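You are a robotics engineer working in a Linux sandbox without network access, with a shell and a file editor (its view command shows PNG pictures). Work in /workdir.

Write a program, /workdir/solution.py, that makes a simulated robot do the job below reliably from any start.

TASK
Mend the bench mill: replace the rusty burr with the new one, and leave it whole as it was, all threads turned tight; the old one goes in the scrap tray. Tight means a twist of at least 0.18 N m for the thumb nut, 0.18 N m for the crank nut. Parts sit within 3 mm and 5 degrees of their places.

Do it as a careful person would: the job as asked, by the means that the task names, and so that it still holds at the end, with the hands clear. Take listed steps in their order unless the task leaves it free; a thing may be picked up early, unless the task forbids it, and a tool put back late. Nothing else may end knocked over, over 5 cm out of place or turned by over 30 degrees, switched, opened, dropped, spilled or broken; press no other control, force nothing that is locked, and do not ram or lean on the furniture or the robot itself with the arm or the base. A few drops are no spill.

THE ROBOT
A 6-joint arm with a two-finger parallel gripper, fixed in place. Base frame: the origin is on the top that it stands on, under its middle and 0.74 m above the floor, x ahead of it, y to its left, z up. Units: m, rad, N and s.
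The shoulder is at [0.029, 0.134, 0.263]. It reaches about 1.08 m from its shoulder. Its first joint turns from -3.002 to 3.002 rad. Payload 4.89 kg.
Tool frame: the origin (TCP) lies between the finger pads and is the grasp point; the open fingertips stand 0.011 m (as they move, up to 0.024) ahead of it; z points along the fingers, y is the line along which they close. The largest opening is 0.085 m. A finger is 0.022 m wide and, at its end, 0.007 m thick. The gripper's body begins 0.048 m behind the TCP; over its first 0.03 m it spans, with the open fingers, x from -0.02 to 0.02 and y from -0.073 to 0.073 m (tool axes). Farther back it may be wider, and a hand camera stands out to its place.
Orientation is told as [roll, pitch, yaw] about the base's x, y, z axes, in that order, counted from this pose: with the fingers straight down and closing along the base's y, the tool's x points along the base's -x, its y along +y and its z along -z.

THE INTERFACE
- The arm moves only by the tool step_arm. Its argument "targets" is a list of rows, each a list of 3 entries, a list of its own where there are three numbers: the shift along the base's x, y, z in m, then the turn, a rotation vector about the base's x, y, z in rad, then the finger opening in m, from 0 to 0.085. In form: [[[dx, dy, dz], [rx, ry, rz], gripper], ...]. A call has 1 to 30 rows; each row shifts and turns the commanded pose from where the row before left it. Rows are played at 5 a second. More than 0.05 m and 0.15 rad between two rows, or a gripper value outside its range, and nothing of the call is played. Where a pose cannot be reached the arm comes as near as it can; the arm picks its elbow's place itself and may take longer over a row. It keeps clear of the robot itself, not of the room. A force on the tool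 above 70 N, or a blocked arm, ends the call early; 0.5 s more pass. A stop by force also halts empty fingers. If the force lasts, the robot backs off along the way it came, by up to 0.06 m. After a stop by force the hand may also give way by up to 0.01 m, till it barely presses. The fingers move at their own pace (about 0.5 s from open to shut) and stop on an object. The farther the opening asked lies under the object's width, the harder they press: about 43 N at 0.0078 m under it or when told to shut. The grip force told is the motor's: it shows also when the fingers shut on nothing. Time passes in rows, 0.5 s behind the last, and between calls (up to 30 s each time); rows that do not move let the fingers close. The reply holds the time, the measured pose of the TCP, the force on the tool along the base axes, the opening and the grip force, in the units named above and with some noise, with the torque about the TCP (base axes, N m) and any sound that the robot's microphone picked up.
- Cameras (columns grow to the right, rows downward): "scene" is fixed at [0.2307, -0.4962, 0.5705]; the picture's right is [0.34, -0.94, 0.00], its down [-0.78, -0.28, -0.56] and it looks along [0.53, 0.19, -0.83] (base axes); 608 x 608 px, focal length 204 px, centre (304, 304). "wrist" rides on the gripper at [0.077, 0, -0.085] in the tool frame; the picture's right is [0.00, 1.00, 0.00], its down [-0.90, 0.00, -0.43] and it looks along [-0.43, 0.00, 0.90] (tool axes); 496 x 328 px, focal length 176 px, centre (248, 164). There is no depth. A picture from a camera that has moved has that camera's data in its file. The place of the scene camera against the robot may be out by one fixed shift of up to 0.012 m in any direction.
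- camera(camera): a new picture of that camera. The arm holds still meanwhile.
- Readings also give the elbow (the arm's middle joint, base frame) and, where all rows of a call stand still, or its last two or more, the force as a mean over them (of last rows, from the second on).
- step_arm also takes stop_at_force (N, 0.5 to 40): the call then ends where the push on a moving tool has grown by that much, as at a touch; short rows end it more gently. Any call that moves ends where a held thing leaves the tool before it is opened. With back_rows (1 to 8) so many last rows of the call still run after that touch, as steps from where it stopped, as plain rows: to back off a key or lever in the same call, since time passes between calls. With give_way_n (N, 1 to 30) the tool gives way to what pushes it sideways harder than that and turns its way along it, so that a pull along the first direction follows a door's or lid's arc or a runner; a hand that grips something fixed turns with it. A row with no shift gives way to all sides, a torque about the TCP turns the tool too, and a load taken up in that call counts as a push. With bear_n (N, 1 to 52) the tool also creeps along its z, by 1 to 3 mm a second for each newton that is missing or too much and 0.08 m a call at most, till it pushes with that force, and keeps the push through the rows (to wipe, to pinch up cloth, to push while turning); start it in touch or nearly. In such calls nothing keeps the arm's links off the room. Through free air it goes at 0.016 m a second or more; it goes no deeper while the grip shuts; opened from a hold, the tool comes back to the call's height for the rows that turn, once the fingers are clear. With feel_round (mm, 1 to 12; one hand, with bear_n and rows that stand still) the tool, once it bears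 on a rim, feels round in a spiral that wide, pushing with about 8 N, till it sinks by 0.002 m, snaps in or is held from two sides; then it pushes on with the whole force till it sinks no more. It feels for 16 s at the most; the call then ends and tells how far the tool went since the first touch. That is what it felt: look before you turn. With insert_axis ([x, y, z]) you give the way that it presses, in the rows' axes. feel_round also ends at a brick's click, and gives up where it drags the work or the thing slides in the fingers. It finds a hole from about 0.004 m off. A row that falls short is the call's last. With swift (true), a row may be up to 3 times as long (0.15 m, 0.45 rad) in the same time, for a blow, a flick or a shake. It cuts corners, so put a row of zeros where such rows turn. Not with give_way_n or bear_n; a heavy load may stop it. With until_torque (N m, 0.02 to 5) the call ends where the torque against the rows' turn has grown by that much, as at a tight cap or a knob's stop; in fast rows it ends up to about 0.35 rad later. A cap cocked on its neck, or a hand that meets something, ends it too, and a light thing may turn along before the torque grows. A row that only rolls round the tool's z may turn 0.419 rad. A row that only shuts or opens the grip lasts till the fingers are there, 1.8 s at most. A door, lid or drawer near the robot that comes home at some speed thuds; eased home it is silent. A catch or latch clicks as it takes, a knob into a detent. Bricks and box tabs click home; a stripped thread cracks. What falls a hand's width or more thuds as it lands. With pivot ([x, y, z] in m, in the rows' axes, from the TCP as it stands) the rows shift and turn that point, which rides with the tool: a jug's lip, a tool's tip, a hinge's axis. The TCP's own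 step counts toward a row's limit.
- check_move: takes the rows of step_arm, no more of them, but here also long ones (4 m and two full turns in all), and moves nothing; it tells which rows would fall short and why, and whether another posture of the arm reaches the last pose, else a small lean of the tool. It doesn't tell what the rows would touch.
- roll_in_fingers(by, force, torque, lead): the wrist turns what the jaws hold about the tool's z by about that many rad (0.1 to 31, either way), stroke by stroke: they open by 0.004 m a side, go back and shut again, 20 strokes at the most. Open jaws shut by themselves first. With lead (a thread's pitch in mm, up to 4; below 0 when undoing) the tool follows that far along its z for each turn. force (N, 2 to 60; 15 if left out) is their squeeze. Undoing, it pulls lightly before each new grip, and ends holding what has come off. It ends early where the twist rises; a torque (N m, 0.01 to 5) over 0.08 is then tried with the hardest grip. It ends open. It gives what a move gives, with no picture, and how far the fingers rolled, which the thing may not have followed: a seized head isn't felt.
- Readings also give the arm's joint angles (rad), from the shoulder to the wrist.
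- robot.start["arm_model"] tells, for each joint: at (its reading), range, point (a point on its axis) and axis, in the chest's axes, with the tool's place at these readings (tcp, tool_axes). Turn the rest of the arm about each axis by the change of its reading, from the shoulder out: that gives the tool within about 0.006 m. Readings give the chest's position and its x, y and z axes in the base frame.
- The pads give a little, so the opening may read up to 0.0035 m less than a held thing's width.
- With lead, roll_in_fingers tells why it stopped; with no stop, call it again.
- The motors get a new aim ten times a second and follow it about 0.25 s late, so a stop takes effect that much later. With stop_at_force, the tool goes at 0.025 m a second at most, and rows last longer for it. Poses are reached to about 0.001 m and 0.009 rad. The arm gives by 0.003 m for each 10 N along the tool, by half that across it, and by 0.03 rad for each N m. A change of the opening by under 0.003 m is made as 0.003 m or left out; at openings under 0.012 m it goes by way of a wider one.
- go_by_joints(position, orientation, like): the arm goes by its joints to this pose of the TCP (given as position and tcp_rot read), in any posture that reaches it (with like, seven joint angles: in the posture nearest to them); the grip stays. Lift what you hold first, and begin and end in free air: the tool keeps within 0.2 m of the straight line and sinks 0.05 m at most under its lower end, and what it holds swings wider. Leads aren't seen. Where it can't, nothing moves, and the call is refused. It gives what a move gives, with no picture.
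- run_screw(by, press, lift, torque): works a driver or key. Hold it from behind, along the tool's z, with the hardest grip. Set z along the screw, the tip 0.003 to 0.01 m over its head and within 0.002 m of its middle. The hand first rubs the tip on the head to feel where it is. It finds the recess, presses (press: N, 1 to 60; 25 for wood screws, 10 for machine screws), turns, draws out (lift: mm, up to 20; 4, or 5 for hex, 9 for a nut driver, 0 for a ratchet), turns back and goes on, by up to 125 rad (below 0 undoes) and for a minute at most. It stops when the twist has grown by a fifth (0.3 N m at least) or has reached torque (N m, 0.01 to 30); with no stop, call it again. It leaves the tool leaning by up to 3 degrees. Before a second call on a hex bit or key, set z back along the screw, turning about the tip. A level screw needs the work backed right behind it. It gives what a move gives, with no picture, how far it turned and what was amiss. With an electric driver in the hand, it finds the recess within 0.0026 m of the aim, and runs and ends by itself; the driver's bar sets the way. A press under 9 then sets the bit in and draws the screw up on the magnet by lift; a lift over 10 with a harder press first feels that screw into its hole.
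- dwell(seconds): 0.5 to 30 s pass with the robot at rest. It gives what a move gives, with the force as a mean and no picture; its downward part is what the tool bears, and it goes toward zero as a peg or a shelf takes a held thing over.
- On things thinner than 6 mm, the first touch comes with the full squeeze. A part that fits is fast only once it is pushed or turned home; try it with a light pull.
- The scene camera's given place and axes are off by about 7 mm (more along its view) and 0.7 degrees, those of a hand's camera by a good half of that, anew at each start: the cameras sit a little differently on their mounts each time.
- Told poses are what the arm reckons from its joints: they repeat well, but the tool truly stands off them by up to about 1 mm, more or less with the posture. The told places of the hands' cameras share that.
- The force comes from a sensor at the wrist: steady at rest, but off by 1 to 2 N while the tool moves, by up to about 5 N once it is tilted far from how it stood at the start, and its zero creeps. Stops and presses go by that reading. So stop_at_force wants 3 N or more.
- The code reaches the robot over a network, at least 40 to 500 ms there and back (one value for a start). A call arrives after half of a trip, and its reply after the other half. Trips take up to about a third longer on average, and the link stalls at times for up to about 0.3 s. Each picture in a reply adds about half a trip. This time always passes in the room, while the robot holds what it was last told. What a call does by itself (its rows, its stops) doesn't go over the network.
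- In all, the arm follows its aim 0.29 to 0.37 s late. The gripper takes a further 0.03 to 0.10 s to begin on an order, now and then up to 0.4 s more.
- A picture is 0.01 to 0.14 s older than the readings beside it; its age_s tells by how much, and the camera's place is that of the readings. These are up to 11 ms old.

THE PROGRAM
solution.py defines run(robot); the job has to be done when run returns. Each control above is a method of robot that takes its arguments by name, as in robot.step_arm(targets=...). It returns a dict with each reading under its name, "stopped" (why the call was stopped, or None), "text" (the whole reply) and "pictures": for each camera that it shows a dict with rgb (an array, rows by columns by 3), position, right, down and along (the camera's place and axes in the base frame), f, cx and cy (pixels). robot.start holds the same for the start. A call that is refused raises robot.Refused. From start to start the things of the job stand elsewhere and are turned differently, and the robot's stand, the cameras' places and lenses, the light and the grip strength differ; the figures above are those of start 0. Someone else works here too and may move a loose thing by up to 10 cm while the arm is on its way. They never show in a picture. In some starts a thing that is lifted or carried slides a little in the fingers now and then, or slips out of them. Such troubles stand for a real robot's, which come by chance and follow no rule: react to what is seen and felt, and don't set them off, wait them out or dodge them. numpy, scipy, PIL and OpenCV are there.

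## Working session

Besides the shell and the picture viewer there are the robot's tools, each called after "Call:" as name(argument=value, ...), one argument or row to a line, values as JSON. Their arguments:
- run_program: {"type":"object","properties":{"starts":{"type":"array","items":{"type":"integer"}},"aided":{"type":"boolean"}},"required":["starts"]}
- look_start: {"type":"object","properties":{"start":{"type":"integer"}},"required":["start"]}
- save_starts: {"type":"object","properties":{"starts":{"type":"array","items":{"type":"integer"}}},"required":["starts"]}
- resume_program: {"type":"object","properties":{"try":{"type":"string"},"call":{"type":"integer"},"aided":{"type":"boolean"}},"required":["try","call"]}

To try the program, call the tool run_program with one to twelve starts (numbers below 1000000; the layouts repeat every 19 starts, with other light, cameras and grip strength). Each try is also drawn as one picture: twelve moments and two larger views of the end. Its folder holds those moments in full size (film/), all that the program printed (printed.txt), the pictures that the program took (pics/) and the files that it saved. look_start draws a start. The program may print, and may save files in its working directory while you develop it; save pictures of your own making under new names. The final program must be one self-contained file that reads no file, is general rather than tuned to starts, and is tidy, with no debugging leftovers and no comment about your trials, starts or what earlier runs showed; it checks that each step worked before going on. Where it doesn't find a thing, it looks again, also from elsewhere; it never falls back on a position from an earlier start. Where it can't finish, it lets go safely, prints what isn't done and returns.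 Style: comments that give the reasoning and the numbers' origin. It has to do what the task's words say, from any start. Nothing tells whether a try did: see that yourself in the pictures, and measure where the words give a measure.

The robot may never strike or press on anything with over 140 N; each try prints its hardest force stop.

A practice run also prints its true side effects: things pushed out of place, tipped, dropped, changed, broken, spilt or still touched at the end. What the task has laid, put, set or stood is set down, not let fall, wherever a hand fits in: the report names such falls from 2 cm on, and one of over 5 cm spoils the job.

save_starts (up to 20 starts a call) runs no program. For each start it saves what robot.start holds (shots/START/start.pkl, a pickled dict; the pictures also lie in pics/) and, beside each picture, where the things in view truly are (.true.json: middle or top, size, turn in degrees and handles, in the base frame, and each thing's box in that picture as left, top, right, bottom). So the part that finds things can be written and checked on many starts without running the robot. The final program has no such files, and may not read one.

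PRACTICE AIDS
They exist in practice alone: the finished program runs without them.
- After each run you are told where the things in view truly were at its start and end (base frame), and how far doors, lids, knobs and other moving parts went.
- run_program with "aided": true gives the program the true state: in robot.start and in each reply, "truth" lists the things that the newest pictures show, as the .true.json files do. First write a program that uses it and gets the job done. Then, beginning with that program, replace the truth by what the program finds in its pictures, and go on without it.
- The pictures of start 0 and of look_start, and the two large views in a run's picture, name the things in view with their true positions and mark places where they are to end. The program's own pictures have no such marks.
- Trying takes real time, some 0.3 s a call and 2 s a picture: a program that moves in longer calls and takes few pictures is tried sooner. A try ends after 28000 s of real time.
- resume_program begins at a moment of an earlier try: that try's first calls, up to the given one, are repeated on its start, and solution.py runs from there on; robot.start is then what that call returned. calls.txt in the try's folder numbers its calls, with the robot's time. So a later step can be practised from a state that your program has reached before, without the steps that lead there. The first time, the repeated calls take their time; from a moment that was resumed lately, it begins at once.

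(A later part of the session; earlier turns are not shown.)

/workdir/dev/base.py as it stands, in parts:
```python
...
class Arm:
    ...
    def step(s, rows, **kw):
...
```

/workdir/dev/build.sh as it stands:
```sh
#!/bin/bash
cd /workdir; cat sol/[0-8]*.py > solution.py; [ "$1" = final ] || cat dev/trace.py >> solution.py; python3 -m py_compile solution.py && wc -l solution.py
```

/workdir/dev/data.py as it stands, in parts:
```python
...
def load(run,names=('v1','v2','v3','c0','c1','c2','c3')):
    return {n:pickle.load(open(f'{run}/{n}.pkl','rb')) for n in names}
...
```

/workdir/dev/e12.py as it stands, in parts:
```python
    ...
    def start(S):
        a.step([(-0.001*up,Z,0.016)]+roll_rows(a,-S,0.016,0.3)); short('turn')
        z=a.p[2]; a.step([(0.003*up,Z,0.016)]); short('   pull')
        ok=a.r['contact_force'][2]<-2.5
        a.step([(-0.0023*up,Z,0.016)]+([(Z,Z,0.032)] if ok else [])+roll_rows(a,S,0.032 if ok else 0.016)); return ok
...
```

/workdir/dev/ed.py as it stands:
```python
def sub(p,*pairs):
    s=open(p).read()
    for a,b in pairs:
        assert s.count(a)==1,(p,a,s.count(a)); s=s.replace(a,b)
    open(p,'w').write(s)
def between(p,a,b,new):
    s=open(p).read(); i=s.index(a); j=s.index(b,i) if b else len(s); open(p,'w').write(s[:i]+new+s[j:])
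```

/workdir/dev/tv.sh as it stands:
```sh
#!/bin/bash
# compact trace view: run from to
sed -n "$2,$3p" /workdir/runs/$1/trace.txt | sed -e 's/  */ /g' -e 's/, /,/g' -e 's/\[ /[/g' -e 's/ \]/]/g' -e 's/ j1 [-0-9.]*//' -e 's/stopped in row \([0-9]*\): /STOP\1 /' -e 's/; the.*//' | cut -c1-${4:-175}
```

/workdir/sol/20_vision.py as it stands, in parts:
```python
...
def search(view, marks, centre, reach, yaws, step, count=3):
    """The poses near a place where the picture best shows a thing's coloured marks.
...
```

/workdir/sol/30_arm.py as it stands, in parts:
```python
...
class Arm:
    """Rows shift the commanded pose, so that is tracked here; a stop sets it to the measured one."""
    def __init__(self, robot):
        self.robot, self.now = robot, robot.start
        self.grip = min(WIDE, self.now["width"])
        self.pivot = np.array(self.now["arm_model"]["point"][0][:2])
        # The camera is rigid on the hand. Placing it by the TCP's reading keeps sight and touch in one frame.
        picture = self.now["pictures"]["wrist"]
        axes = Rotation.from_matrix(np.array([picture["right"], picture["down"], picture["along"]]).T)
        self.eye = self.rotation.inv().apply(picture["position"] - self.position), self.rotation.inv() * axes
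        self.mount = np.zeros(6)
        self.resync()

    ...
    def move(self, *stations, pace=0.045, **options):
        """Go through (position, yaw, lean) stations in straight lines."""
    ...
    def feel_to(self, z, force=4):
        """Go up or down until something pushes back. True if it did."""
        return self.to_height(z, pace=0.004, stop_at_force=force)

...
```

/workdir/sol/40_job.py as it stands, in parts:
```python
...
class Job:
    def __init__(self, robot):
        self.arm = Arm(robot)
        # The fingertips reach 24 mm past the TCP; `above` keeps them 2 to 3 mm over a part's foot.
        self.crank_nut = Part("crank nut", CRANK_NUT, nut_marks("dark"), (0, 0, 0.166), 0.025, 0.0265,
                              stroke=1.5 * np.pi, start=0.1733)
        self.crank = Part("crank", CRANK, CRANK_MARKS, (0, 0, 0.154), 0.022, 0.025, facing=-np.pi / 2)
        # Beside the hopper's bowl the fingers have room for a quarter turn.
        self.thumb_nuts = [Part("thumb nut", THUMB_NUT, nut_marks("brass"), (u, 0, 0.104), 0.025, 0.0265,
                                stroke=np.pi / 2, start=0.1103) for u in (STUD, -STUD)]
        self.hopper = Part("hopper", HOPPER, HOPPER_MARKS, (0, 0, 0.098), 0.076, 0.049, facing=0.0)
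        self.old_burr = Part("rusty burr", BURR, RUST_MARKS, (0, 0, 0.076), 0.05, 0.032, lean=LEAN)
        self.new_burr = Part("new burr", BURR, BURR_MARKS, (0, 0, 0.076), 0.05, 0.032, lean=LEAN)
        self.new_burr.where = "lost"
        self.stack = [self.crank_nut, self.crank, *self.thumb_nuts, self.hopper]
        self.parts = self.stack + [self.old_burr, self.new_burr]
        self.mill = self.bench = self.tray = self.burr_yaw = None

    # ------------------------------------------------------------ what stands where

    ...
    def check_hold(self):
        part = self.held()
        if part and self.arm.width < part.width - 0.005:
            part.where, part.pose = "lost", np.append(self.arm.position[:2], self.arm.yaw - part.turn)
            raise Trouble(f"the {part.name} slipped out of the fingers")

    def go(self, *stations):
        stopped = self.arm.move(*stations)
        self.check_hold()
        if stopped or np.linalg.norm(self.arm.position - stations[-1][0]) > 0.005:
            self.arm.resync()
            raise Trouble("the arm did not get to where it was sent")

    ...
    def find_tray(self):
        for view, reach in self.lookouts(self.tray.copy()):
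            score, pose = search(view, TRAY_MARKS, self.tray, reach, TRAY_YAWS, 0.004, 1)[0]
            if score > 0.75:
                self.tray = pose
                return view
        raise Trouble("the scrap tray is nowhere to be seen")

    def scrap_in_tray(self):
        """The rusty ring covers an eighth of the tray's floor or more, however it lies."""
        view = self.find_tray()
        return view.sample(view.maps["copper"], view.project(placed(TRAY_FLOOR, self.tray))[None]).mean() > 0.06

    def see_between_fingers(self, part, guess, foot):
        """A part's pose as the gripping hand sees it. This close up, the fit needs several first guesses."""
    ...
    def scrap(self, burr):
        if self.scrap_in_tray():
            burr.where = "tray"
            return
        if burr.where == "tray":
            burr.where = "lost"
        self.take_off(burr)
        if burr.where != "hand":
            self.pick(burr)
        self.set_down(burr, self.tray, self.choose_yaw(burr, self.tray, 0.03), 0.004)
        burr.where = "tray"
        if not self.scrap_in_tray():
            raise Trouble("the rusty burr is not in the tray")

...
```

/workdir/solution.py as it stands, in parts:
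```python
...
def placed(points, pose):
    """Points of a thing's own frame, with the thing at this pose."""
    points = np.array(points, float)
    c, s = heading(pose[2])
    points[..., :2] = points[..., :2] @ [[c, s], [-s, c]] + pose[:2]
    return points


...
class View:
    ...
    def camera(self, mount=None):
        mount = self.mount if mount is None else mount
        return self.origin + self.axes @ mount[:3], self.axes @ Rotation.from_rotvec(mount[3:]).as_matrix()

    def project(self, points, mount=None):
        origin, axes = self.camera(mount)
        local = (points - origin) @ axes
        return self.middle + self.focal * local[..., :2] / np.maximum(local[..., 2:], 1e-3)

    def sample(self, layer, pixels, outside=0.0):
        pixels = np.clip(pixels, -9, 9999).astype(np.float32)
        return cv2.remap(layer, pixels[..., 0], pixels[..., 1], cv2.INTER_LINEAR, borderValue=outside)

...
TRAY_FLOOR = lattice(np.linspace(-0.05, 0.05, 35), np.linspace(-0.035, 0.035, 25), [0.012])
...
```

View /tmp/m.png

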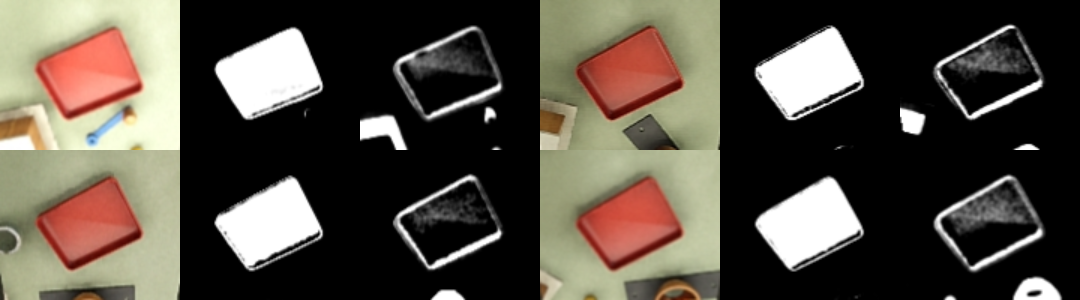

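```bash
cd /workdir && dev/tv.sh 018_start53 80 96 200; sed -n 92p runs/018_start53/trace.txt | cut -c150-; grep -h "feel_to<feel_to" -A1 runs/018_start*/trace.txt | grep -B1 "set_down" | grep STOP -i | awk '{print $4,$5,$6,$7}' | head -0; python3 - <<'E'
import re
for l in open('/workdir/runs/018_start46/trace.txt'):
    m=re.match(r'#(\d+) (\S+) (\S+) \[(.*?)\].*?\[(.*?)\].* j1 (\S+)',l)
    if m and ('travel' in m[3] or 'reach_in' in m[3]): print(m[1],m[3],m[4].split(),m[5].split()[-1],'j1',m[6])
E
```

```text
#53 136.9 go<go_height [401.1 -465.6 76.6] [-0.002,0.003,-0.12] F [0.4,-0.2,-0.5] Mz -0.01 w 0.0403 
== take_off crank
#54 140.9 go<travel [321.1 -345.1 249.7] [0.0,0.001,-1.188] F [0.4,-0.2,-0.1] Mz 0.01 w 0.0847 
#55 PIC hover<take_off ('mill crank',[0.304,-0.305,0.168],114.0,7) ('crank nut',[0.401,-0.465,0.008],-141.0,0)
 fit hover<take_off [321.1 -345.2 22.4] -> [321.16 -345.26 22.58] 0.94 
#56 142.4 go<reach_in [320.9 -344.6 249.7] [0.0,0.001,-1.188] F [0.3,-0.3,-0.6] Mz 0.01 w 0.0366 
#57 143.3 go<go_height [320.9 -344.9 219.3] [0.0,0.001,-1.188] F [0.3,0.5,0.4] Mz 0.01 w 0.0366 
#58 146.2 feel_to<feel_to [320.7 -345. 178.9] [0.0,0.001,-1.188] F [-0.1,0.2,0.1] Mz 0.0 w 0.0366 stop_at_force 
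#59 147.4 grasp<take_off [320.6 -345. 179.] [0.0,0.001,-1.188] F [-0.5,0.4,0.4] Mz 0.0 w 0.0218 
#60 149.6 feel_to<feel_to [320.7 -344.6 204.7] [0.0,0.001,-1.188] F [0.1,0.6,-1.1] Mz -0.01 w 0.0218 stop_at_force 
#61 150.5 go<go_height [320.7 -344.5 215.] [0.0,0.001,-1.188] F [-0.2,0.2,-1.1] Mz 0.0 w 0.0218 
#63 153.5 go<travel [260.4 -224.9 70.4] [-0.005,0.003,-1.304] F [0.2,0.3,-0.3] Mz 0.0 w 0.0218 
#64 157.0 feel_to<feel_to [260.9 -225.8 25.9] [-0.002,0.0,-1.304] F [1.3,-1.7,1.4] Mz 0.01 w 0.0218 stop_at_force STOP14 the force on the tool passed its limit at 84 N (the readings are from a 
#65 158.6 set_down<park [260.4 -225.1 24.6] [-0.005,0.003,-1.304] F [0.3,0.2,-0.3] Mz 0.0 w 0.0374 
#66 159.7 go<go_height [260.6 -225.4 73.4] [-0.005,0.001,-1.304] F [0.0,0.3,-0.4] Mz 0.0 w 0.0374 
== take_off thumb nut
#67 164.7 go<travel [387.5 -317.1 248.3] [0.002,0.0,0.389] F [-0.4,0.3,0.6] Mz 0.0 w 0.0851 
 the force on the tool passed its limit at 84 N (the readings are from a  
1 go<travel ['580.1', '0.1', '449.8'] 0.0 j1 -0.26
3 go<travel ['457.8', '-334.9', '449.6'] -0.7 j1 -0.96
5 go<travel ['583.9', '3.6', '449.7'] -1.958 j1 -0.251
7 go<travel ['432.4', '-367.8', '450.1'] -3.126 j1 -1.038
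9 go<travel ['420.8', '-370.3', '249.7'] -3.126 j1 -1.061
17 go<travel ['426.', '-367.1', '249.5'] -0.766 j1 -1.047
19 go<reach_in ['426.', '-367.1', '249.4'] -1.553 j1 -1.047
50 go<travel ['525.9', '-467.1', '70.8'] 0.061 j1 -0.991
54 go<travel ['425.5', '-366.5', '249.6'] -0.769 j1 -1.049
56 go<reach_in ['425.5', '-366.5', '249.5'] -0.769 j1 -1.049
63 go<travel ['365.7', '-246.3', '69.8'] -1.028 j1 -1.026
67 go<travel ['475.9', '-314.7', '250.'] -2.337 j1 -0.904
69 go<reach_in ['476.4', '-315.5', '249.9'] -1.557 j1 -0.909
132 go<travel ['465.9', '-526.8', '71.1'] -0.073 j1 -1.117
136 go<travel ['375.6', '-418.5', '249.7'] -2.344 j1 -1.183
138 go<reach_in ['374.8', '-418.', '249.6'] -1.562 j1 -1.185
201 go<travel ['505.7', '-206.2', '71.8'] -2.285 j1 -0.709
205 go<travel ['425.', '-366.6', '249.9'] -2.335 j1 -1.049
207 go<reach_in ['425.1', '-366.5', '249.9'] -2.334 j1 -1.047
215 go<travel ['626.3', '-507.2', '93.8'] -1.43 j1 -0.908
219 go<travel ['693.9', '-247.8', '299.6'] -2.079 j1 -0.572
222 go<travel ['424.9', '-366.', '250.2'] -1.571 j1 -1.164
225 go<travel ['227.6', '-220.2', '91.7'] -0.566 j1 -1.126
233 go<travel ['425.1', '-365.8', '250.2'] -1.573 j1 -1.164
236 go<travel ['230.', '-217.7', '91.9'] -0.723 j1 -1.175
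238 go<travel ['298.8', '-161.5', '299.7'] -2.475 j1 -1.073
241 go<travel ['207.9', '-302.5', '91.5'] -0.132 j1 -1.155
```

View /workdir/runs/018_start46/film.png

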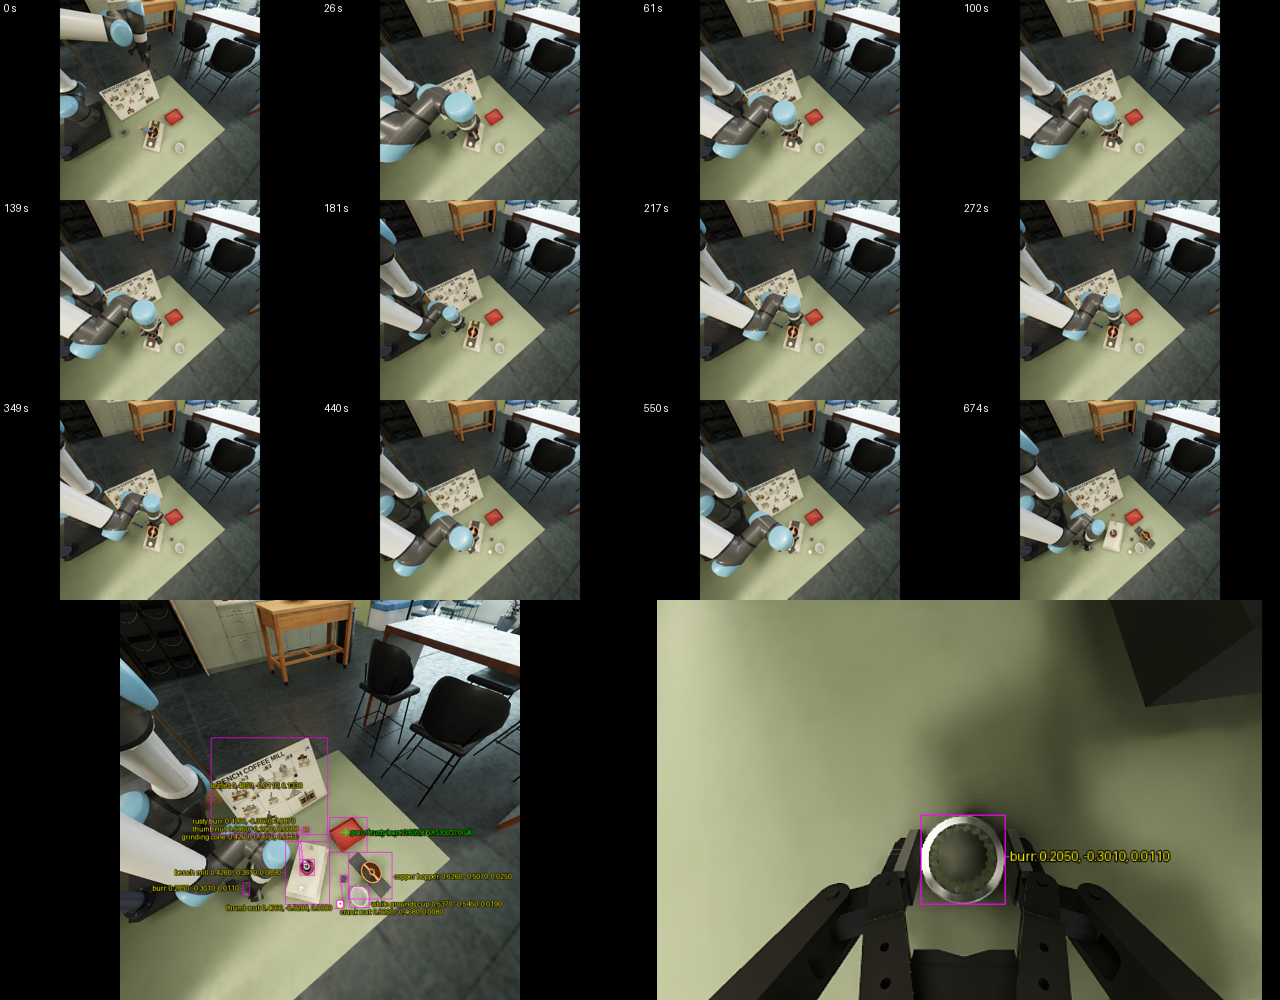

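```bash
cd /workdir && python3 - <<'E'
exec(open('dev/ed.py').read())
J='sol/40_job.py'
sub(J,('''        view = self.find_tray()
        return view.sample(view.maps["copper"], view.project(placed(TRAY_FLOOR, self.tray))[None]).mean() > 0.06
''','''        view = self.find_tray()
        rust = view.maps["copper"] * (1 - view.maps["red"])
        return np.mean(view.sample(rust, view.project(placed(TRAY_FLOOR, self.tray))[None]) > 0.5) > 0.05
'''),
('''        if self.scrap_in_tray():
            burr.where = "tray"
''','''        if self.scrap_in_tray() and burr.where in ("tray", "lost"):
            burr.where = "tray"
'''),
('0.022, 0.025, facing=-np.pi / 2','0.022, 0.0265, facing=-np.pi / 2'))
sub('sol/30_arm.py',('pace=0.004, stop_at_force','pace=0.003, stop_at_force'))
import pickle
d=pickle.load(open('shots/8/start.pkl','rb')); 
for k,v in d['arm_model'].items(): print(k,v)
E
cat sol/[0-3]*.py > solution.py; cat >> solution.py <<'E'
def run(robot):
    arm=Arm(robot)
    def T(name):
        t=robot.camera(camera='scene')['truth']; t=t['things'] if isinstance(t,dict) else t
        return [o for o in t if o['name']==name]
    m=T('bench mill')[0]; mill=np.array([*m['centre'][:2],np.radians(m['yaw'])])
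    l0=T('leaflet'); print(l0[0]['centre'],l0[0]['yaw'],mill)
    def go(tag,p,z,pace):
        arm.move((np.append(p[:2],z),-0.8,0),pace=pace); l=T('leaflet')
        print(tag,np.round(arm.position,3),np.round(arm.now['joint angles'],2)[[0,1,3]],l and (l[0]['centre'][:2],l[0]['yaw']))
    go('up',np.array([.6,0]),.45,.045)
    go('mill high',mill,.45,.01); go('mill',mill,.25,.01); go('mill low',mill,.22,.01)
    for u in(.072,-.072): go('nut',placed([u,0],mill),.25,.01); go('nut low',placed([u,0],mill),.2,.01);  go('nut',placed([u,0],mill),.25,.01)
    for _ in range(2): go('back',np.array([.6,-.2]),.3,.045); go('fast nut',placed([-.072,0],mill),.25,.045)
    for p in([.526,-.468],[.466,-.528],[.626,-.48]):
        go('park',np.array(p),.25,.045); go('park low',np.array(p),.06,.045); go('park',np.array(p),.25,.045)
E
```

```text
at [-0.1597, 0.13753, 0.0, 1.66155, 1.79961, 1.57027, -0.1604]
range [[-2.96706, 2.96706], [-1.65806, 1.95477], [0.0, 0.0], [0.03491, 2.86234], [-1.15192, 4.76475], [-2.96706, 2.96706], [-3.05433, 3.05433]]
point [[0.06, 0.0, 0.0], [0.0819, 0.1362, 0.0], [0.0819, 0.1362, 0.0], [0.1186, -0.0023, 0.421], [0.4956, -0.0631, 0.3324], [0.5158, 0.0623, 0.3324], [0.6146, 0.0465, 0.2324]]
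axis [[0.0, 0.0, 1.0], [0.159, 0.9873, 0.0], [0.0, 0.0, 0.0], [0.159, 0.9873, 0.0], [-0.159, -0.9873, 0.0], [-0.9873, 0.159, -0.0007], [0.0008, 0.0005, -1.0]]
slides [False, False, False, False, False, False, False]
tcp [0.6147, 0.0465, 0.0904]
tool_axes [[-1.0, -0.0008, -0.0008], [-0.0008, 1.0, 0.0005], [0.0008, 0.0005, -1.0]]
```

Call:
run_program(
  starts=[46],
  aided=true,
)

```text
start 46: the program ran to its end; ended at 81 s after 49 calls; force stops 0; side effects: none; picture: runs/019_start46/film.png
truly, at the start (base frame, m): bench mill middle [0.426, -0.368, 0.089], turned 45.0 degrees; grinding cone middle [0.426, -0.367, 0.086], turned 45.0 degrees; burr middle [0.228, -0.217, 0.011], turned 166.0 degrees; copper hopper middle [0.426, -0.367, 0.123], turned 45.0 degrees; mill crank middle [0.396, -0.338, 0.172], turned 135.0 degrees; thumb nut middle [0.375, -0.419, 0.112], turned 45.0 degrees; thumb nut middle [0.477, -0.316, 0.112], turned 45.0 degrees; crank nut middle [0.426, -0.368, 0.174], turned 45.0 degrees; burr scrap top [0.652, -0.33, 0.004], turned 0.0 degrees; leaflet middle [0.444, 0.002, 0.133], turned 3.0 degrees
truly, at the end (base frame, m): bench mill middle [0.426, -0.368, 0.089], turned 45.0 degrees; burr middle [0.228, -0.217, 0.011], turned 166.0 degrees; copper hopper middle [0.426, -0.367, 0.123], turned 45.0 degrees; thumb nut middle [0.375, -0.419, 0.112], turned 45.0 degrees; burr scrap top [0.652, -0.33, 0.004], turned 0.0 degrees; white grounds cup middle [0.537, -0.545, 0.019], turned -14.0 degrees; scrap tray middle [0.652, -0.33, 0.013], turned 0.0 degrees
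[0.444, 0.002, 0.133] 3.0 [ 0.426      -0.368       0.78539816]
up [ 0.6  -0.    0.45] [-0.25  0.07  1.48] ([0.444, 0.002], 3.0)
mill high [ 0.426 -0.368  0.45 ] [-1.05  0.02  1.54] []
mill [ 0.426 -0.368  0.25 ] [-1.05  0.14  1.94] ([0.465, -0.006], 4.0)
mill low [ 0.426 -0.368  0.22 ] [-1.05  0.18  1.98] ([0.465, -0.006], 4.0)
nut [ 0.477 -0.317  0.25 ] [-0.91  0.15  1.93] ([0.465, -0.006], 4.0)
nut low [ 0.477 -0.317  0.2  ] [-0.91  0.22  1.99] ([0.465, -0.006], 4.0)
nut [ 0.477 -0.317  0.25 ] [-0.91  0.15  1.93] ([0.465, -0.006], 4.0)
nut [ 0.375 -0.419  0.25 ] [-1.18  0.15  1.93] ([0.474, -0.016], 6.0)
nut low [ 0.375 -0.419  0.2  ] [-1.18  0.22  1.99] ([0.474, -0.017], 6.0)
nut [ 0.375 -0.419  0.25 ] [-1.18  0.15  1.93] ([0.475, -0.017], 6.0)
back [ 0.6 -0.2  0.3] [-0.59  0.22  1.7 ] ([0.475, -0.017], 6.0)
fast nut [ 0.375 -0.419  0.25 ] [-1.18  0.15  1.93] ([0.475, -0.017], 6.0)
back [ 0.6 -0.2  0.3] [-0.59  0.22  1.7 ] ([0.475, -0.017], 6.0)
fast nut [ 0.375 -0.419  0.25 ] [-1.18  0.15  1.93] ([0.475, -0.017], 6.0)
park [ 0.527 -0.468  0.25 ] [-0.99  0.45  1.52] []
park low [ 0.526 -0.468  0.06 ] [-0.99  0.71  1.67] ([0.475, -0.017], 6.0)
park [ 0.526 -0.468  0.25 ] [-0.99  0.45  1.52] []
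park [ 0.466 -0.528  0.25 ] [-1.12  0.47  1.5 ] []
park low [ 0.466 -0.528  0.06 ] [-1.12  0.72  1.65] []
park [ 0.466 -0.528  0.249] [-1.12  0.47  1.5 ] []
park [ 0.627 -0.48   0.25 ] [-0.88  0.64  1.22] []
park low [ 0.626 -0.481  0.06 ] [-0.88  0.86  1.37] []
park [ 0.626 -0.48   0.25 ] [-0.88  0.64  1.22] []
```

```bash
cd /workdir && python3 - <<'E'
exec(open('dev/ed.py').read())
J='sol/40_job.py'
sub(J,('''        stopped = self.arm.move(*stations)
        self.check_hold()
''','''        # Where the shoulder sweeps new ground it goes slowly, so that a brush does not become a knock.
        swing = self.arm.swing(*stations[-1])
        stopped = self.arm.move(*stations, pace=0.012 if swing < self.swept - 0.01 else 0.045)
        self.swept = min(self.swept, swing)
        self.check_hold()
'''),
('''        self.mill = self.bench = self.tray = self.burr_yaw = None
''','''        self.mill = self.bench = self.tray = self.burr_yaw = None
        self.swept = self.arm.swing(self.arm.position)      # the farthest that the first joint has turned right
'''))
E
dev/build.sh; cat > dev/sum.sh <<'E'
#!/bin/bash
# per-run digest: troubles, insert outcomes, tightening
for r in "$@"; do echo "--- $r"; python3 - "$r" <<'P'
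import re,sys
L=open(f'/workdir/runs/{sys.argv[1]}/trace.txt').read().split('\n'); out=[]; step=None
def flush():
    if step: out.append(f"{step[0]}:{step[1]}"+(" "+" ".join(step[2]) if step[2] else ""))
for i,l in enumerate(L,1):
    if l.startswith('=='): flush(); step=[i,l[3:].replace('take_off','-').replace('put_on','+').replace('screw_on','+').replace(' ',''),[]]; continue
    if l.startswith('!!'): step[2].append(f'[{i}: {l[11:]}]')
    elif 'feel_round' in l: step[2].append('FR')
    elif 'go<insert' in l: step[2].append('RETRY')
    elif 'passed its limit' in l: step[2].append(f'FORCE@{i}')
    elif 'release<' in l:
        m=re.search(r'Mz (\S+)',L[i-2])
        if 'tighten' in L[i-2]: step[2].append('Mz'+m[1])
    elif 'fit crank_error' in l and 'fit crank_error' not in L[i]: pass
flush(); print(' | '.join(o for o in out if ' ' in o or o is out[-1]))
P
done
E
chmod +x dev/sum.sh
```

```text
1212 solution.py
```

Call:
run_program(
  starts=[41,46,47,53],
  aided=true,
)

```text
start 41: the program ran to its end; ended at 1264 s after 520 calls; force stops 0; side effects: none; picture: runs/020_start41/film.png
truly, at the start (base frame, m): bench mill middle [0.543, -0.387, 0.089], turned -12.0 degrees; grinding cone middle [0.543, -0.387, 0.086], turned -12.0 degrees; burr middle [0.568, -0.227, 0.011], turned 78.0 degrees; copper hopper middle [0.543, -0.387, 0.123], turned -12.0 degrees; mill crank middle [0.552, -0.345, 0.173], turned 78.0 degrees; thumb nut middle [0.473, -0.372, 0.112], turned -12.0 degrees; thumb nut middle [0.614, -0.402, 0.112], turned -12.0 degrees; crank nut middle [0.543, -0.387, 0.174], turned -12.0 degrees; rusty burr middle [0.543, -0.387, 0.087], turned -12.0 degrees; burr scrap top [0.752, -0.33, 0.004], turned 0.0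 degrees
truly, at the end (base frame, m): bench mill middle [0.543, -0.386, 0.089], turned -12.0 degrees; grinding cone middle [0.543, -0.386, 0.086], turned -12.0 degrees; burr middle [0.543, -0.385, 0.087], turned 25.0 degrees; copper hopper middle [0.542, -0.386, 0.123], turned -12.0 degrees; mill crank middle [0.553, -0.345, 0.172], turned 76.0 degrees; thumb nut middle [0.473, -0.371, 0.112], turned 100.0 degrees; thumb nut middle [0.613, -0.401, 0.112], turned -40.0 degrees; crank nut middle [0.543, -0.386, 0.174], turned -176.0 degrees; rusty burr middle [0.753, -0.328, 0.015], turned -17.0 degrees; burr scrap top [0.752, -0.33, 0.004], turned 0.0 degrees; leaflet middle [0.637, -0.046, 0.133], turned 11.0 degrees
The mill has its new burr and is whole again; the rusty burr is in the tray.
sim end 1263.5

start 46: the program ran to its end; ended at 1396 s after 514 calls; force stops 0; side effects: none; picture: runs/020_start46/film.png
truly, at the start (base frame, m): bench mill middle [0.426, -0.368, 0.089], turned 45.0 degrees; grinding cone middle [0.426, -0.367, 0.086], turned 45.0 degrees; burr middle [0.228, -0.217, 0.011], turned 166.0 degrees; copper hopper middle [0.426, -0.367, 0.123], turned 45.0 degrees; mill crank middle [0.396, -0.338, 0.172], turned 135.0 degrees; thumb nut middle [0.375, -0.419, 0.112], turned 45.0 degrees; thumb nut middle [0.477, -0.316, 0.112], turned 45.0 degrees; crank nut middle [0.426, -0.368, 0.174], turned 45.0 degrees; burr scrap top [0.652, -0.33, 0.004], turned 0.0 degrees; leaflet middle [0.444, 0.002, 0.133], turned 3.0 degrees
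truly, at the end (base frame, m): bench mill middle [0.424, -0.365, 0.089], turned 46.0 degrees; grinding cone middle [0.424, -0.365, 0.086], turned 46.0 degrees; burr middle [0.424, -0.365, 0.087], turned 118.0 degrees; copper hopper middle [0.425, -0.365, 0.123], turned 45.0 degrees; mill crank middle [0.392, -0.338, 0.172], turned 139.0 degrees; thumb nut middle [0.374, -0.417, 0.112], turned 56.0 degrees; thumb nut middle [0.474, -0.314, 0.112], turned 58.0 degrees; crank nut middle [0.424, -0.365, 0.174], turned -154.0 degrees; rusty burr middle [0.65, -0.332, 0.015], turned 5.0 degrees; burr scrap top [0.652, -0.33, 0.004], turned 0.0 degrees; leaflet middle [0.485, -0.012, 0.133], turned 4.0 degrees
The mill has its new burr and is whole again; the rusty burr is in the tray.
sim end 1395.7

start 47: the program ran to its end; ended at 1180 s after 556 calls; force stops 0; side effects: none; picture: runs/020_start47/film.png
truly, at the start (base frame, m): bench mill middle [0.352, -0.348, 0.089], turned -15.0 degrees; grinding cone middle [0.352, -0.348, 0.086], turned -15.0 degrees; burr middle [0.523, -0.284, 0.011], turned 46.0 degrees; copper hopper middle [0.352, -0.348, 0.123], turned -15.0 degrees; mill crank middle [0.363, -0.307, 0.172], turned 75.0 degrees; thumb nut middle [0.283, -0.329, 0.112], turned -15.0 degrees; thumb nut middle [0.421, -0.367, 0.112], turned -15.0 degrees; crank nut middle [0.352, -0.348, 0.174], turned -15.0 degrees; rusty burr middle [0.352, -0.348, 0.087], turned -15.0 degrees; burr scrap top [0.652, -0.33, 0.004], turned 0.0 degrees; leaflet middle [0.651, -0.015, 0.133], turned 5.0 degrees
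truly, at the end (base frame, m): bench mill middle [0.352, -0.346, 0.089], turned -16.0 degrees; grinding cone middle [0.352, -0.346, 0.086], turned -16.0 degrees; burr middle [0.352, -0.346, 0.087], turned -42.0 degrees; copper hopper middle [0.352, -0.346, 0.123], turned -16.0 degrees; mill crank middle [0.364, -0.306, 0.172], turned 73.0 degrees; thumb nut middle [0.283, -0.326, 0.112], turned -100.0 degrees; thumb nut middle [0.421, -0.366, 0.112], turned -30.0 degrees; crank nut middle [0.352, -0.346, 0.174], turned 158.0 degrees; rusty burr middle [0.652, -0.328, 0.015], turned 11.0 degrees; burr scrap top [0.652, -0.33, 0.004], turned 0.0 degrees; leaflet middle [0.651, -0.015, 0.133], turned 5.0 degrees
The mill has its new burr and is whole again; the rusty burr is in the tray.
sim end 1179.7

start 53: the program ran to its end; ended at 1178 s after 498 calls; force stops 0; side effects: none; picture: runs/020_start53/film.png
truly, at the start (base frame, m): bench mill middle [0.321, -0.345, 0.089], turned 22.0 degrees; grinding cone middle [0.321, -0.345, 0.086], turned 22.0 degrees; burr middle [0.102, -0.339, 0.011], turned 72.0 degrees; copper hopper middle [0.321, -0.345, 0.123], turned 22.0 degrees; mill crank middle [0.305, -0.306, 0.173], turned 112.0 degrees; thumb nut middle [0.255, -0.373, 0.112], turned 22.0 degrees; thumb nut middle [0.388, -0.318, 0.112], turned 22.0 degrees; crank nut middle [0.321, -0.345, 0.174], turned 22.0 degrees; rusty burr middle [0.321, -0.345, 0.087], turned 22.0 degrees; burr scrap top [0.602, -0.33, 0.004], turned 0.0 degrees
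truly, at the end (base frame, m): bench mill middle [0.32, -0.342, 0.089], turned 23.0 degrees; grinding cone middle [0.32, -0.342, 0.086], turned 23.0 degrees; burr middle [0.32, -0.342, 0.087], turned -72.0 degrees; copper hopper middle [0.32, -0.342, 0.123], turned 23.0 degrees; mill crank middle [0.304, -0.303, 0.172], turned 112.0 degrees; thumb nut middle [0.254, -0.369, 0.112], turned 11.0 degrees; thumb nut middle [0.386, -0.314, 0.112], turned -150.0 degrees; crank nut middle [0.32, -0.342, 0.174], turned -177.0 degrees; rusty burr middle [0.601, -0.328, 0.015], turned 50.0 degrees; burr scrap top [0.602, -0.33, 0.004], turned 0.0 degrees; leaflet middle [0.497, -0.052, 0.133], turned -7.0 degrees
The mill has its new burr and is whole again; the rusty burr is in the tray.
sim end 1178.4
```

```bash
cd /workdir && dev/sum.sh 020_start41 020_start46 020_start47 020_start53; for r in 41 46 47 53; do echo "-- $r"; grep "fit hover\|^==" runs/020_start$r/trace.txt | sed -e 's/.*-> //' -e 's/  */ /g' -e 's/== //' -e 's/take_off/-/' -e 's/put_on\|screw_on/+/' | tr '\n' ' ' | cut -c1-900; echo; grep "fit crank_error" runs/020_start$r/trace.txt | sed -e 's/.*-> //' -e 's/  */ /g' | tr '\n' ' '; echo; done
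```

```text
--- 020_start41
249:scraprustyburr [275: the arm did not get to where it was sent] | 304:+hopper FR | 329:+thumbnut Mz0.34 | 434:+thumbnut Mz0.31 | 523:+crank FR | 557:+cranknut Mz0.33 | 627:withdraw
--- 020_start46
317:+hopper FR | 343:+thumbnut Mz0.26 | 427:+thumbnut FR Mz0.26 | 551:+cranknut FR Mz0.31 | 634:withdraw
--- 020_start47
343:+thumbnut Mz0.3 | 431:+thumbnut Mz0.31 | 549:+cranknut Mz0.29 | 615:withdraw
--- 020_start53
334:+thumbnut Mz0.27 | 422:+thumbnut Mz0.32 | 548:+cranknut FR Mz0.3 | 617:withdraw
-- 41
survey - crank nut [ 544.54 -386.83 347.82] 0.94  - crank [ 543.65 -386.83 347.59] 0.93  - thumb nut [ 543.79 -386.62 347.84] 1.00  - thumb nut [ 543.41 -386.95 348.15] 0.97  - hopper [ 543.58 -386.59 347.75] 0.98  scrap rusty burr [ 543.32 -386.32 347.83] 0.94  + new burr [ 543.7 -386.08 347.73] 0.99  + hopper [ 544.51 -386.43 347.78] 0.99  + thumb nut [ 543.22 -386.57 347.96] 0.91  + thumb nut [ 544.33 -386.17 347.6 ] 1.00  + crank [ 543.48 -385.92 347.36] 0.93  + crank nut [ 543.98 -385.69 347.7 ] 0.93  crank_error [ 543.8 -386.13 347.71] 0.80  scrap rusty burr withdraw 

[ 543.34 -385.12 345.74] 0.59  [ 543.36 -385.11 345.74] 0.61  [ 543.36 -385.12 345.74] 0.61  [ 541.75 -385.06 333.45] 0.38  [ 542.17 -385.1 356.85] 0.37  
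-- 46
survey - crank nut [ 426.31 -366.57 45.63] 0.93  - crank [ 425.97 -367.05 45.92] 1.00  - thumb nut [ 425.27 -368.24 45.74] 0.87  - thumb nut [ 424.97 -365.93 46.19] 0.99  - hopper [ 425.04 -365.76 45.83] 0.94  scrap rusty burr [ 425.25 -365.41 45.69] 1.00  + new burr [ 425.41 -365.69 45.73] 1.00  + hopper [ 424.66 -366.07 45.85] 1.00  + thumb nut [ 424.69 -365.4 45.91] 1.00  + thumb nut [ 424.41 -366.17 45.69] 0.92  + crank [ 424.17 -364.82 46.32] 1.00  + crank nut [ 424.18 -364.78 46.37] 0.98  crank_error [ 424.59 -364.78 46.23] 0.98  scrap rusty burr withdraw 

[ 423.45 -364.91 49.38] 0.63  [ 422.63 -366.08 41.27] 0.34  [ 423.44 -365.02 49.29] 0.63  [ 423.22 -365.63 35. ] 0.34  [ 423.43 -364.93 49.36] 0.63  
-- 47
survey - crank nut [ 351.67 -348.08 344.58] 0.90  - crank [ 351.69 -348.52 344.5 ] 0.93  - thumb nut [ 352.09 -348.33 344.81] 0.99  - thumb nut [ 352.2 -348.11 344.82] 0.92  - hopper [ 351.49 -347.3 344.53] 0.95  scrap rusty burr [ 352.12 -347.53 344.73] 0.96  + new burr [ 351.83 -347.72 344.72] 1.00  + hopper [ 351.81 -347.32 344.57] 1.00  + thumb nut [ 352.65 -347.56 344.55] 0.86  + thumb nut [ 351.79 -346.25 343.76] 1.00  + crank [ 351.47 -345.34 343.87] 1.00  + crank nut [ 351.78 -345.71 343.92] 0.90  crank_error [ 351.52 -345.56 344.04] 0.93  scrap rusty burr withdraw 

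[ 350.51 -344.63 341.68] 0.61  [ 350.46 -344.61 341.63] 0.61  [ 351.4 -344.74 343.05] 0.50  [ 352.83 -345.01 332.77] 0.36  [ 354.33 -345.67 357.22] 0.36  
-- 53
survey - crank nut [ 321.29 -344.87 22.5 ] 0.93  - crank [ 321.19 -345.17 22.17] 0.99  - thumb nut [ 322.22 -345.24 22.31] 0.96  - thumb nut [ 322.2 -344.55 22.42] 0.99  - hopper [ 320.53 -344.03 21.97] 0.94  scrap rusty burr [ 320.17 -344.31 21.93] 1.00  + new burr [ 320.22 -344.5 22.07] 1.00  + hopper [ 320.32 -344.38 22.1 ] 0.93  + thumb nut [ 321.26 -343.65 21.94] 0.96  + thumb nut [ 319.8 -343.75 21.65] 0.96  + crank [ 319.72 -341.57 22.49] 0.89  + crank nut [ 319.68 -341.8 22.57] 0.98  crank_error [ 319.91 -341.86 22.59] 0.96  scrap rusty burr withdraw 

[ 319.53 -340.67 22.8 ] 0.58  [ 319.46 -340.69 22.71] 0.59  [ 319.54 -340.67 22.82] 0.58  [ 318.06 -341.39 7.16] 0.33  [ 319.89 -340.43 35.52] 0.30  
```

View /workdir/runs/020_start46/film.png

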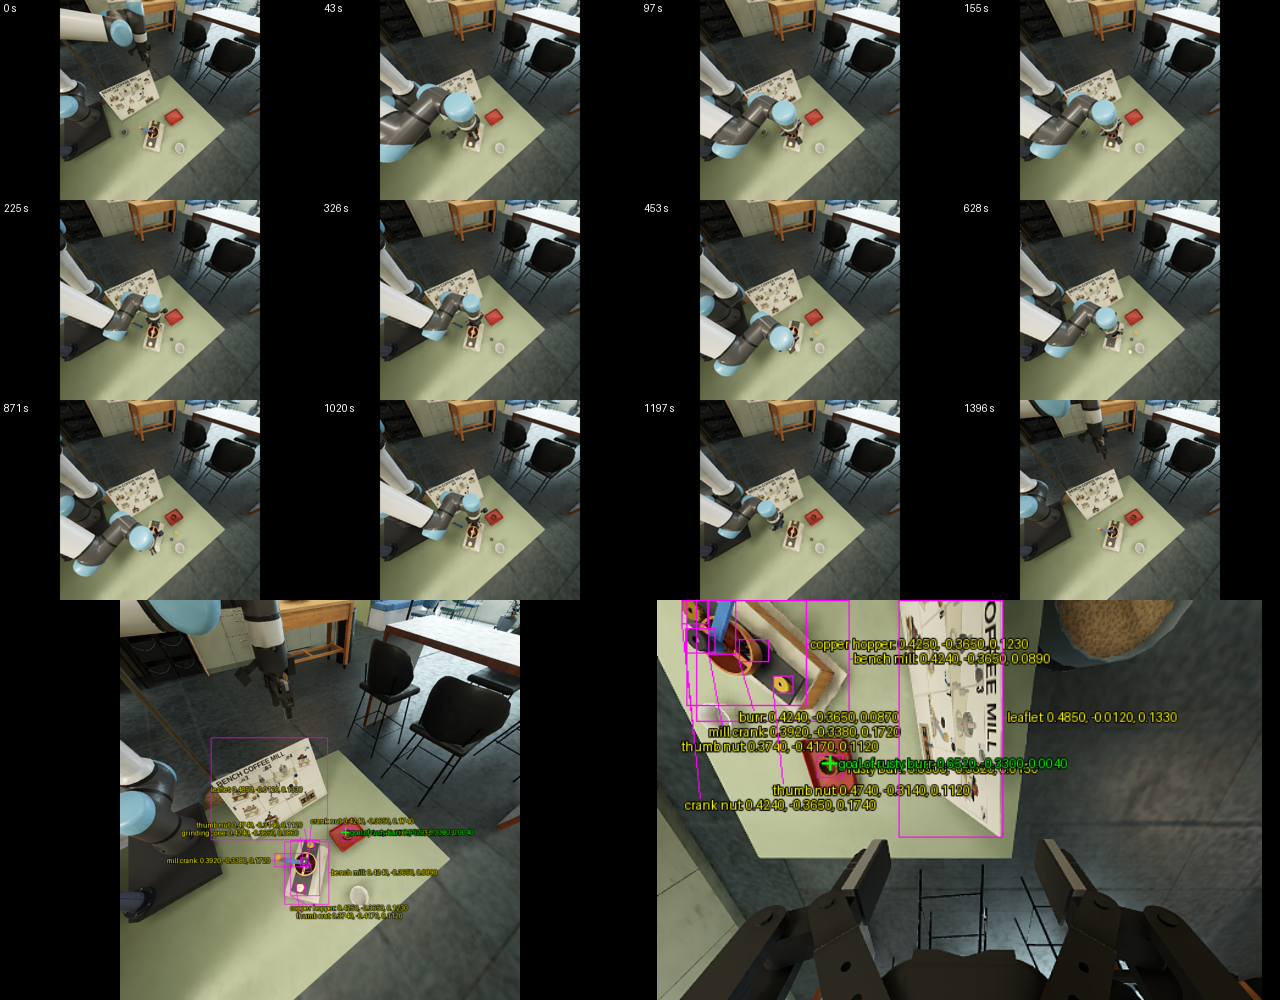

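```bash
cd /workdir && grep -o "^#[0-9]* PIC\|('leaflet', [^)]*)" runs/020_start46/trace.txt | grep -B1 leaflet | tr '\n' ' '; echo; for r in 41 46 47 53; do grep -o "('mill crank', [^)]*)" runs/020_start$r/trace.txt | tail -n 4 | sed 's/.*\], //' | tr '\n' ' '; grep "fit see_between_fingers<put_on" runs/020_start$r/trace.txt | tail -n 7 | sort -k1,1 -s | awk '{print}' | sed -e 's/  */ /g' | sort -t']' -k3 -r | head -1; done; dev/tv.sh 020_start41 268 280 170; dev/tv.sh 020_start53 440 512 120 | grep -v "fit see" | awk 'NR<8 || NR%4==0'
```

```text
#2 PIC ('leaflet', [0.444, 0.002, 0.133], 3.0, 0) -- #7 PIC ('leaflet', [0.455, -0.002, 0.133], 4.0, 0) -- #12 PIC ('leaflet', [0.467, -0.006, 0.133], 4.0, 0) -- #57 PIC ('leaflet', [0.476, -0.009, 0.133], 4.0, 0) -- #146 PIC ('leaflet', [0.478, -0.01, 0.133], 4.0, 0) #213 PIC ('leaflet', [0.485, -0.012, 0.133], 4.0, 0) 
-114.0, 0) 79.0, 0) 79.0, 7) 76.0, 0)  fit see_between_fingers<put_on [ 541. -383.5 348.9] -> [ 542.35 -387. 349.24] 0.95 
122.0, 0) 137.0, 0) 139.0, 7) 139.0, 0)  fit see_between_fingers<put_on [ 427.2 -365.2 47.8] -> [ 424.09 -365.38 47.62] 0.94 
65.0, 0) 77.0, 0) 75.0, 7) 73.0, 0)  fit see_between_fingers<put_on [ 354.5 -345.7 345.4] -> [ 351.18 -346.48 346.62] 0.83 
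141.0, 0) 114.0, 0) 114.0, 7) 112.0, 0)  fit see_between_fingers<put_on [ 320.9 -345. 24. ] -> [ 319.82 -342.79 24.04] 0.87 
#236 600.6 feel_to<feel_to [544.8 -388.5 138.1] [0.0,0.625,-1.239] F [0.8,0.0,-1.6] Mz 0.08 w 0.0499 stop_at_force 
#237 601.9 go<go_height [544.6 -388.9 222.6] [0.0,0.625,-1.239] F [0.8,0.5,-1.4] Mz 0.09 w 0.0499 
#239 605.8 go<travel [753.6 -330.3 81.] [0.001,0.629,-1.314] F [1.0,0.4,-0.9] Mz 0.11 w 0.0499 
#240 610.2 feel_to<feel_to [753.6 -330.5 36.3] [0.001,0.629,-1.314] F [0.5,-0.1,0.8] Mz 0.05 w 0.0499 stop_at_force STOP18 the force on the tool changed by as much as was
#241 611.5 set_down<scrap [753.6 -330.5 36.3] [0.001,0.629,-1.314] F [0.8,-0.3,0.4] Mz 0.07 w 0.0653 
#242 612.8 go<go_height [753.6 -330.4 86.2] [0.001,0.629,-1.314] F [0.5,-0.1,-0.3] Mz 0.05 w 0.0653 
#243 614.9 go<travel [752.8 -330.1 291.9] [0.003,0.625,-1.314] F [0.6,-0.2,-0.1] Mz 0.06 w 0.0852 
!! TROUBLE the arm did not get to where it was sent
#244 620.0 go<travel [841.3 -343.4 299.3] [0.0,-0.001,2.969] F [0.3,0.9,0.9] Mz 0.02 w 0.0852 
#245 PIC look_at<lookouts ('rusty burr',[0.753,-0.328,0.015],-17.0,0)
 search find_tray<scrap_in_tray [(0.86,[753.0,-328.0,0.0])]
== put_on new burr
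#246 626.0 go<travel [543. -386.4 249.3] [0.002,0.632,-1.245] F [0.6,0.3,0.5] Mz 0.07 w 0.0852 
#357 840.8 grasp<pick [321.4 -505.6 26.9] [0.0,0.0,2.346] F [0.4,0.4,0.1] Mz 0.01 w 0.0241 
#358 842.7 pick<screw_on [321.3 -505.4 26.7] [0.002,-0.002,-2.367] F [0.2,0.6,-0.1] Mz 0.0 w 0.04 
#359 844.5 grasp<pick [321.3 -505.3 26.7] [0.002,0.0,-2.367] F [0.1,0.6,0.4] Mz 0.01 w 0.0241 
#360 851.2 go<travel [380.5 -330.5 203.6] [0.005,0.0,0.916] F [-0.3,0.2,-0.8] Mz 0.0 w 0.0241 
#361 853.1 go<travel [385.8 -317.2 150.9] [0.004,0.002,1.175] F [-0.2,0.8,-0.3] Mz 0.0 w 0.0241 
#362 PIC see_between_fingers<screw_on ('thumb nut',[0.386,-0.317,0.132],-134.0,0)
#363 855.3 go<travel [385.6 -316.9 151.1] [0.004,0.002,1.175] F [0.1,0.1,-0.7] Mz 0.01 w 0.0241 
#364 857.3 feel_to<feel_to [386.7 -316.6 136.8] [0.004,0.0,1.175] F [1.0,-0.5,-2.3] Mz 0.02 w 0.0241 stop_at_force STOP7
#368 862.9 feel_axis<screw_on [386.4 -317.4 136.9] [0.0,0.0,-0.401] F [0.0,0.6,-0.3] Mz 0.0 w 0.04 
#372 870.8 screw_down<screw_on [385.8 -316.4 136.9] [0.004,-0.002,-0.395] F [-0.6,3.7,3.7] Mz 0.02 w 0.0241 until_torque
#376 879.8 screw_down<screw_on [386.1 -317. 136.5] [0.002,0.0,1.171] F [-0.1,0.5,-0.3] Mz 0.0 w 0.0333 
#380 890.7 screw_down<screw_on [386.1 -317. 136.1] [0.004,0.0,1.169] F [0.2,0.3,0.1] Mz 0.0 w 0.0333 
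#384 900.8 screw_down<screw_on [386.1 -317. 135.6] [0.003,0.0,1.173] F [-0.2,0.9,-0.1] Mz 0.02 w 0.0333 
#388 911.1 screw_down<screw_on [386.3 -316.8 134.9] [0.0,-0.002,1.169] F [-0.1,0.6,0.0] Mz 0.01 w 0.0333 
#392 922.0 screw_down<screw_on [386.4 -316.9 134.4] [0.002,-0.002,1.17] F [0.3,1.0,-0.2] Mz 0.0 w 0.0333 
#396 933.3 screw_down<screw_on [386.2 -316.9 134.] [0.005,0.002,1.168] F [0.3,0.9,-0.2] Mz 0.01 w 0.0333 
#400 943.9 screw_down<screw_on [386.4 -316.7 133.4] [-0.002,0.005,1.175] F [0.1,0.4,0.0] Mz 0.03 w 0.0333 
#404 954.0 screw_down<screw_on [386.2 -316.8 132.4] [0.004,0.002,1.175] F [0.2,0.1,-0.3] Mz 0.02 w 0.0333 
#408 964.1 screw_down<screw_on [386.2 -317.3 132.2] [0.0,0.0,1.171] F [0.3,0.6,0.0] Mz 0.0 w 0.0329 
#412 976.4 screw_down<screw_on [385.7 -317.3 131.3] [0.0,0.0,1.175] F [0.4,0.9,-0.5] Mz 0.0 w 0.0329 
#416 987.9 screw_down<screw_on [385.7 -317.1 130.6] [-0.002,-0.002,1.171] F [0.2,0.3,-0.4] Mz 0.01 w 0.0329 
#420 998.9 tighten<screw_on [384.2 -314.3 130.6] [0.003,0.004,-0.389] F [0.7,0.8,-0.1] Mz 0.16 w 0.0241 
```

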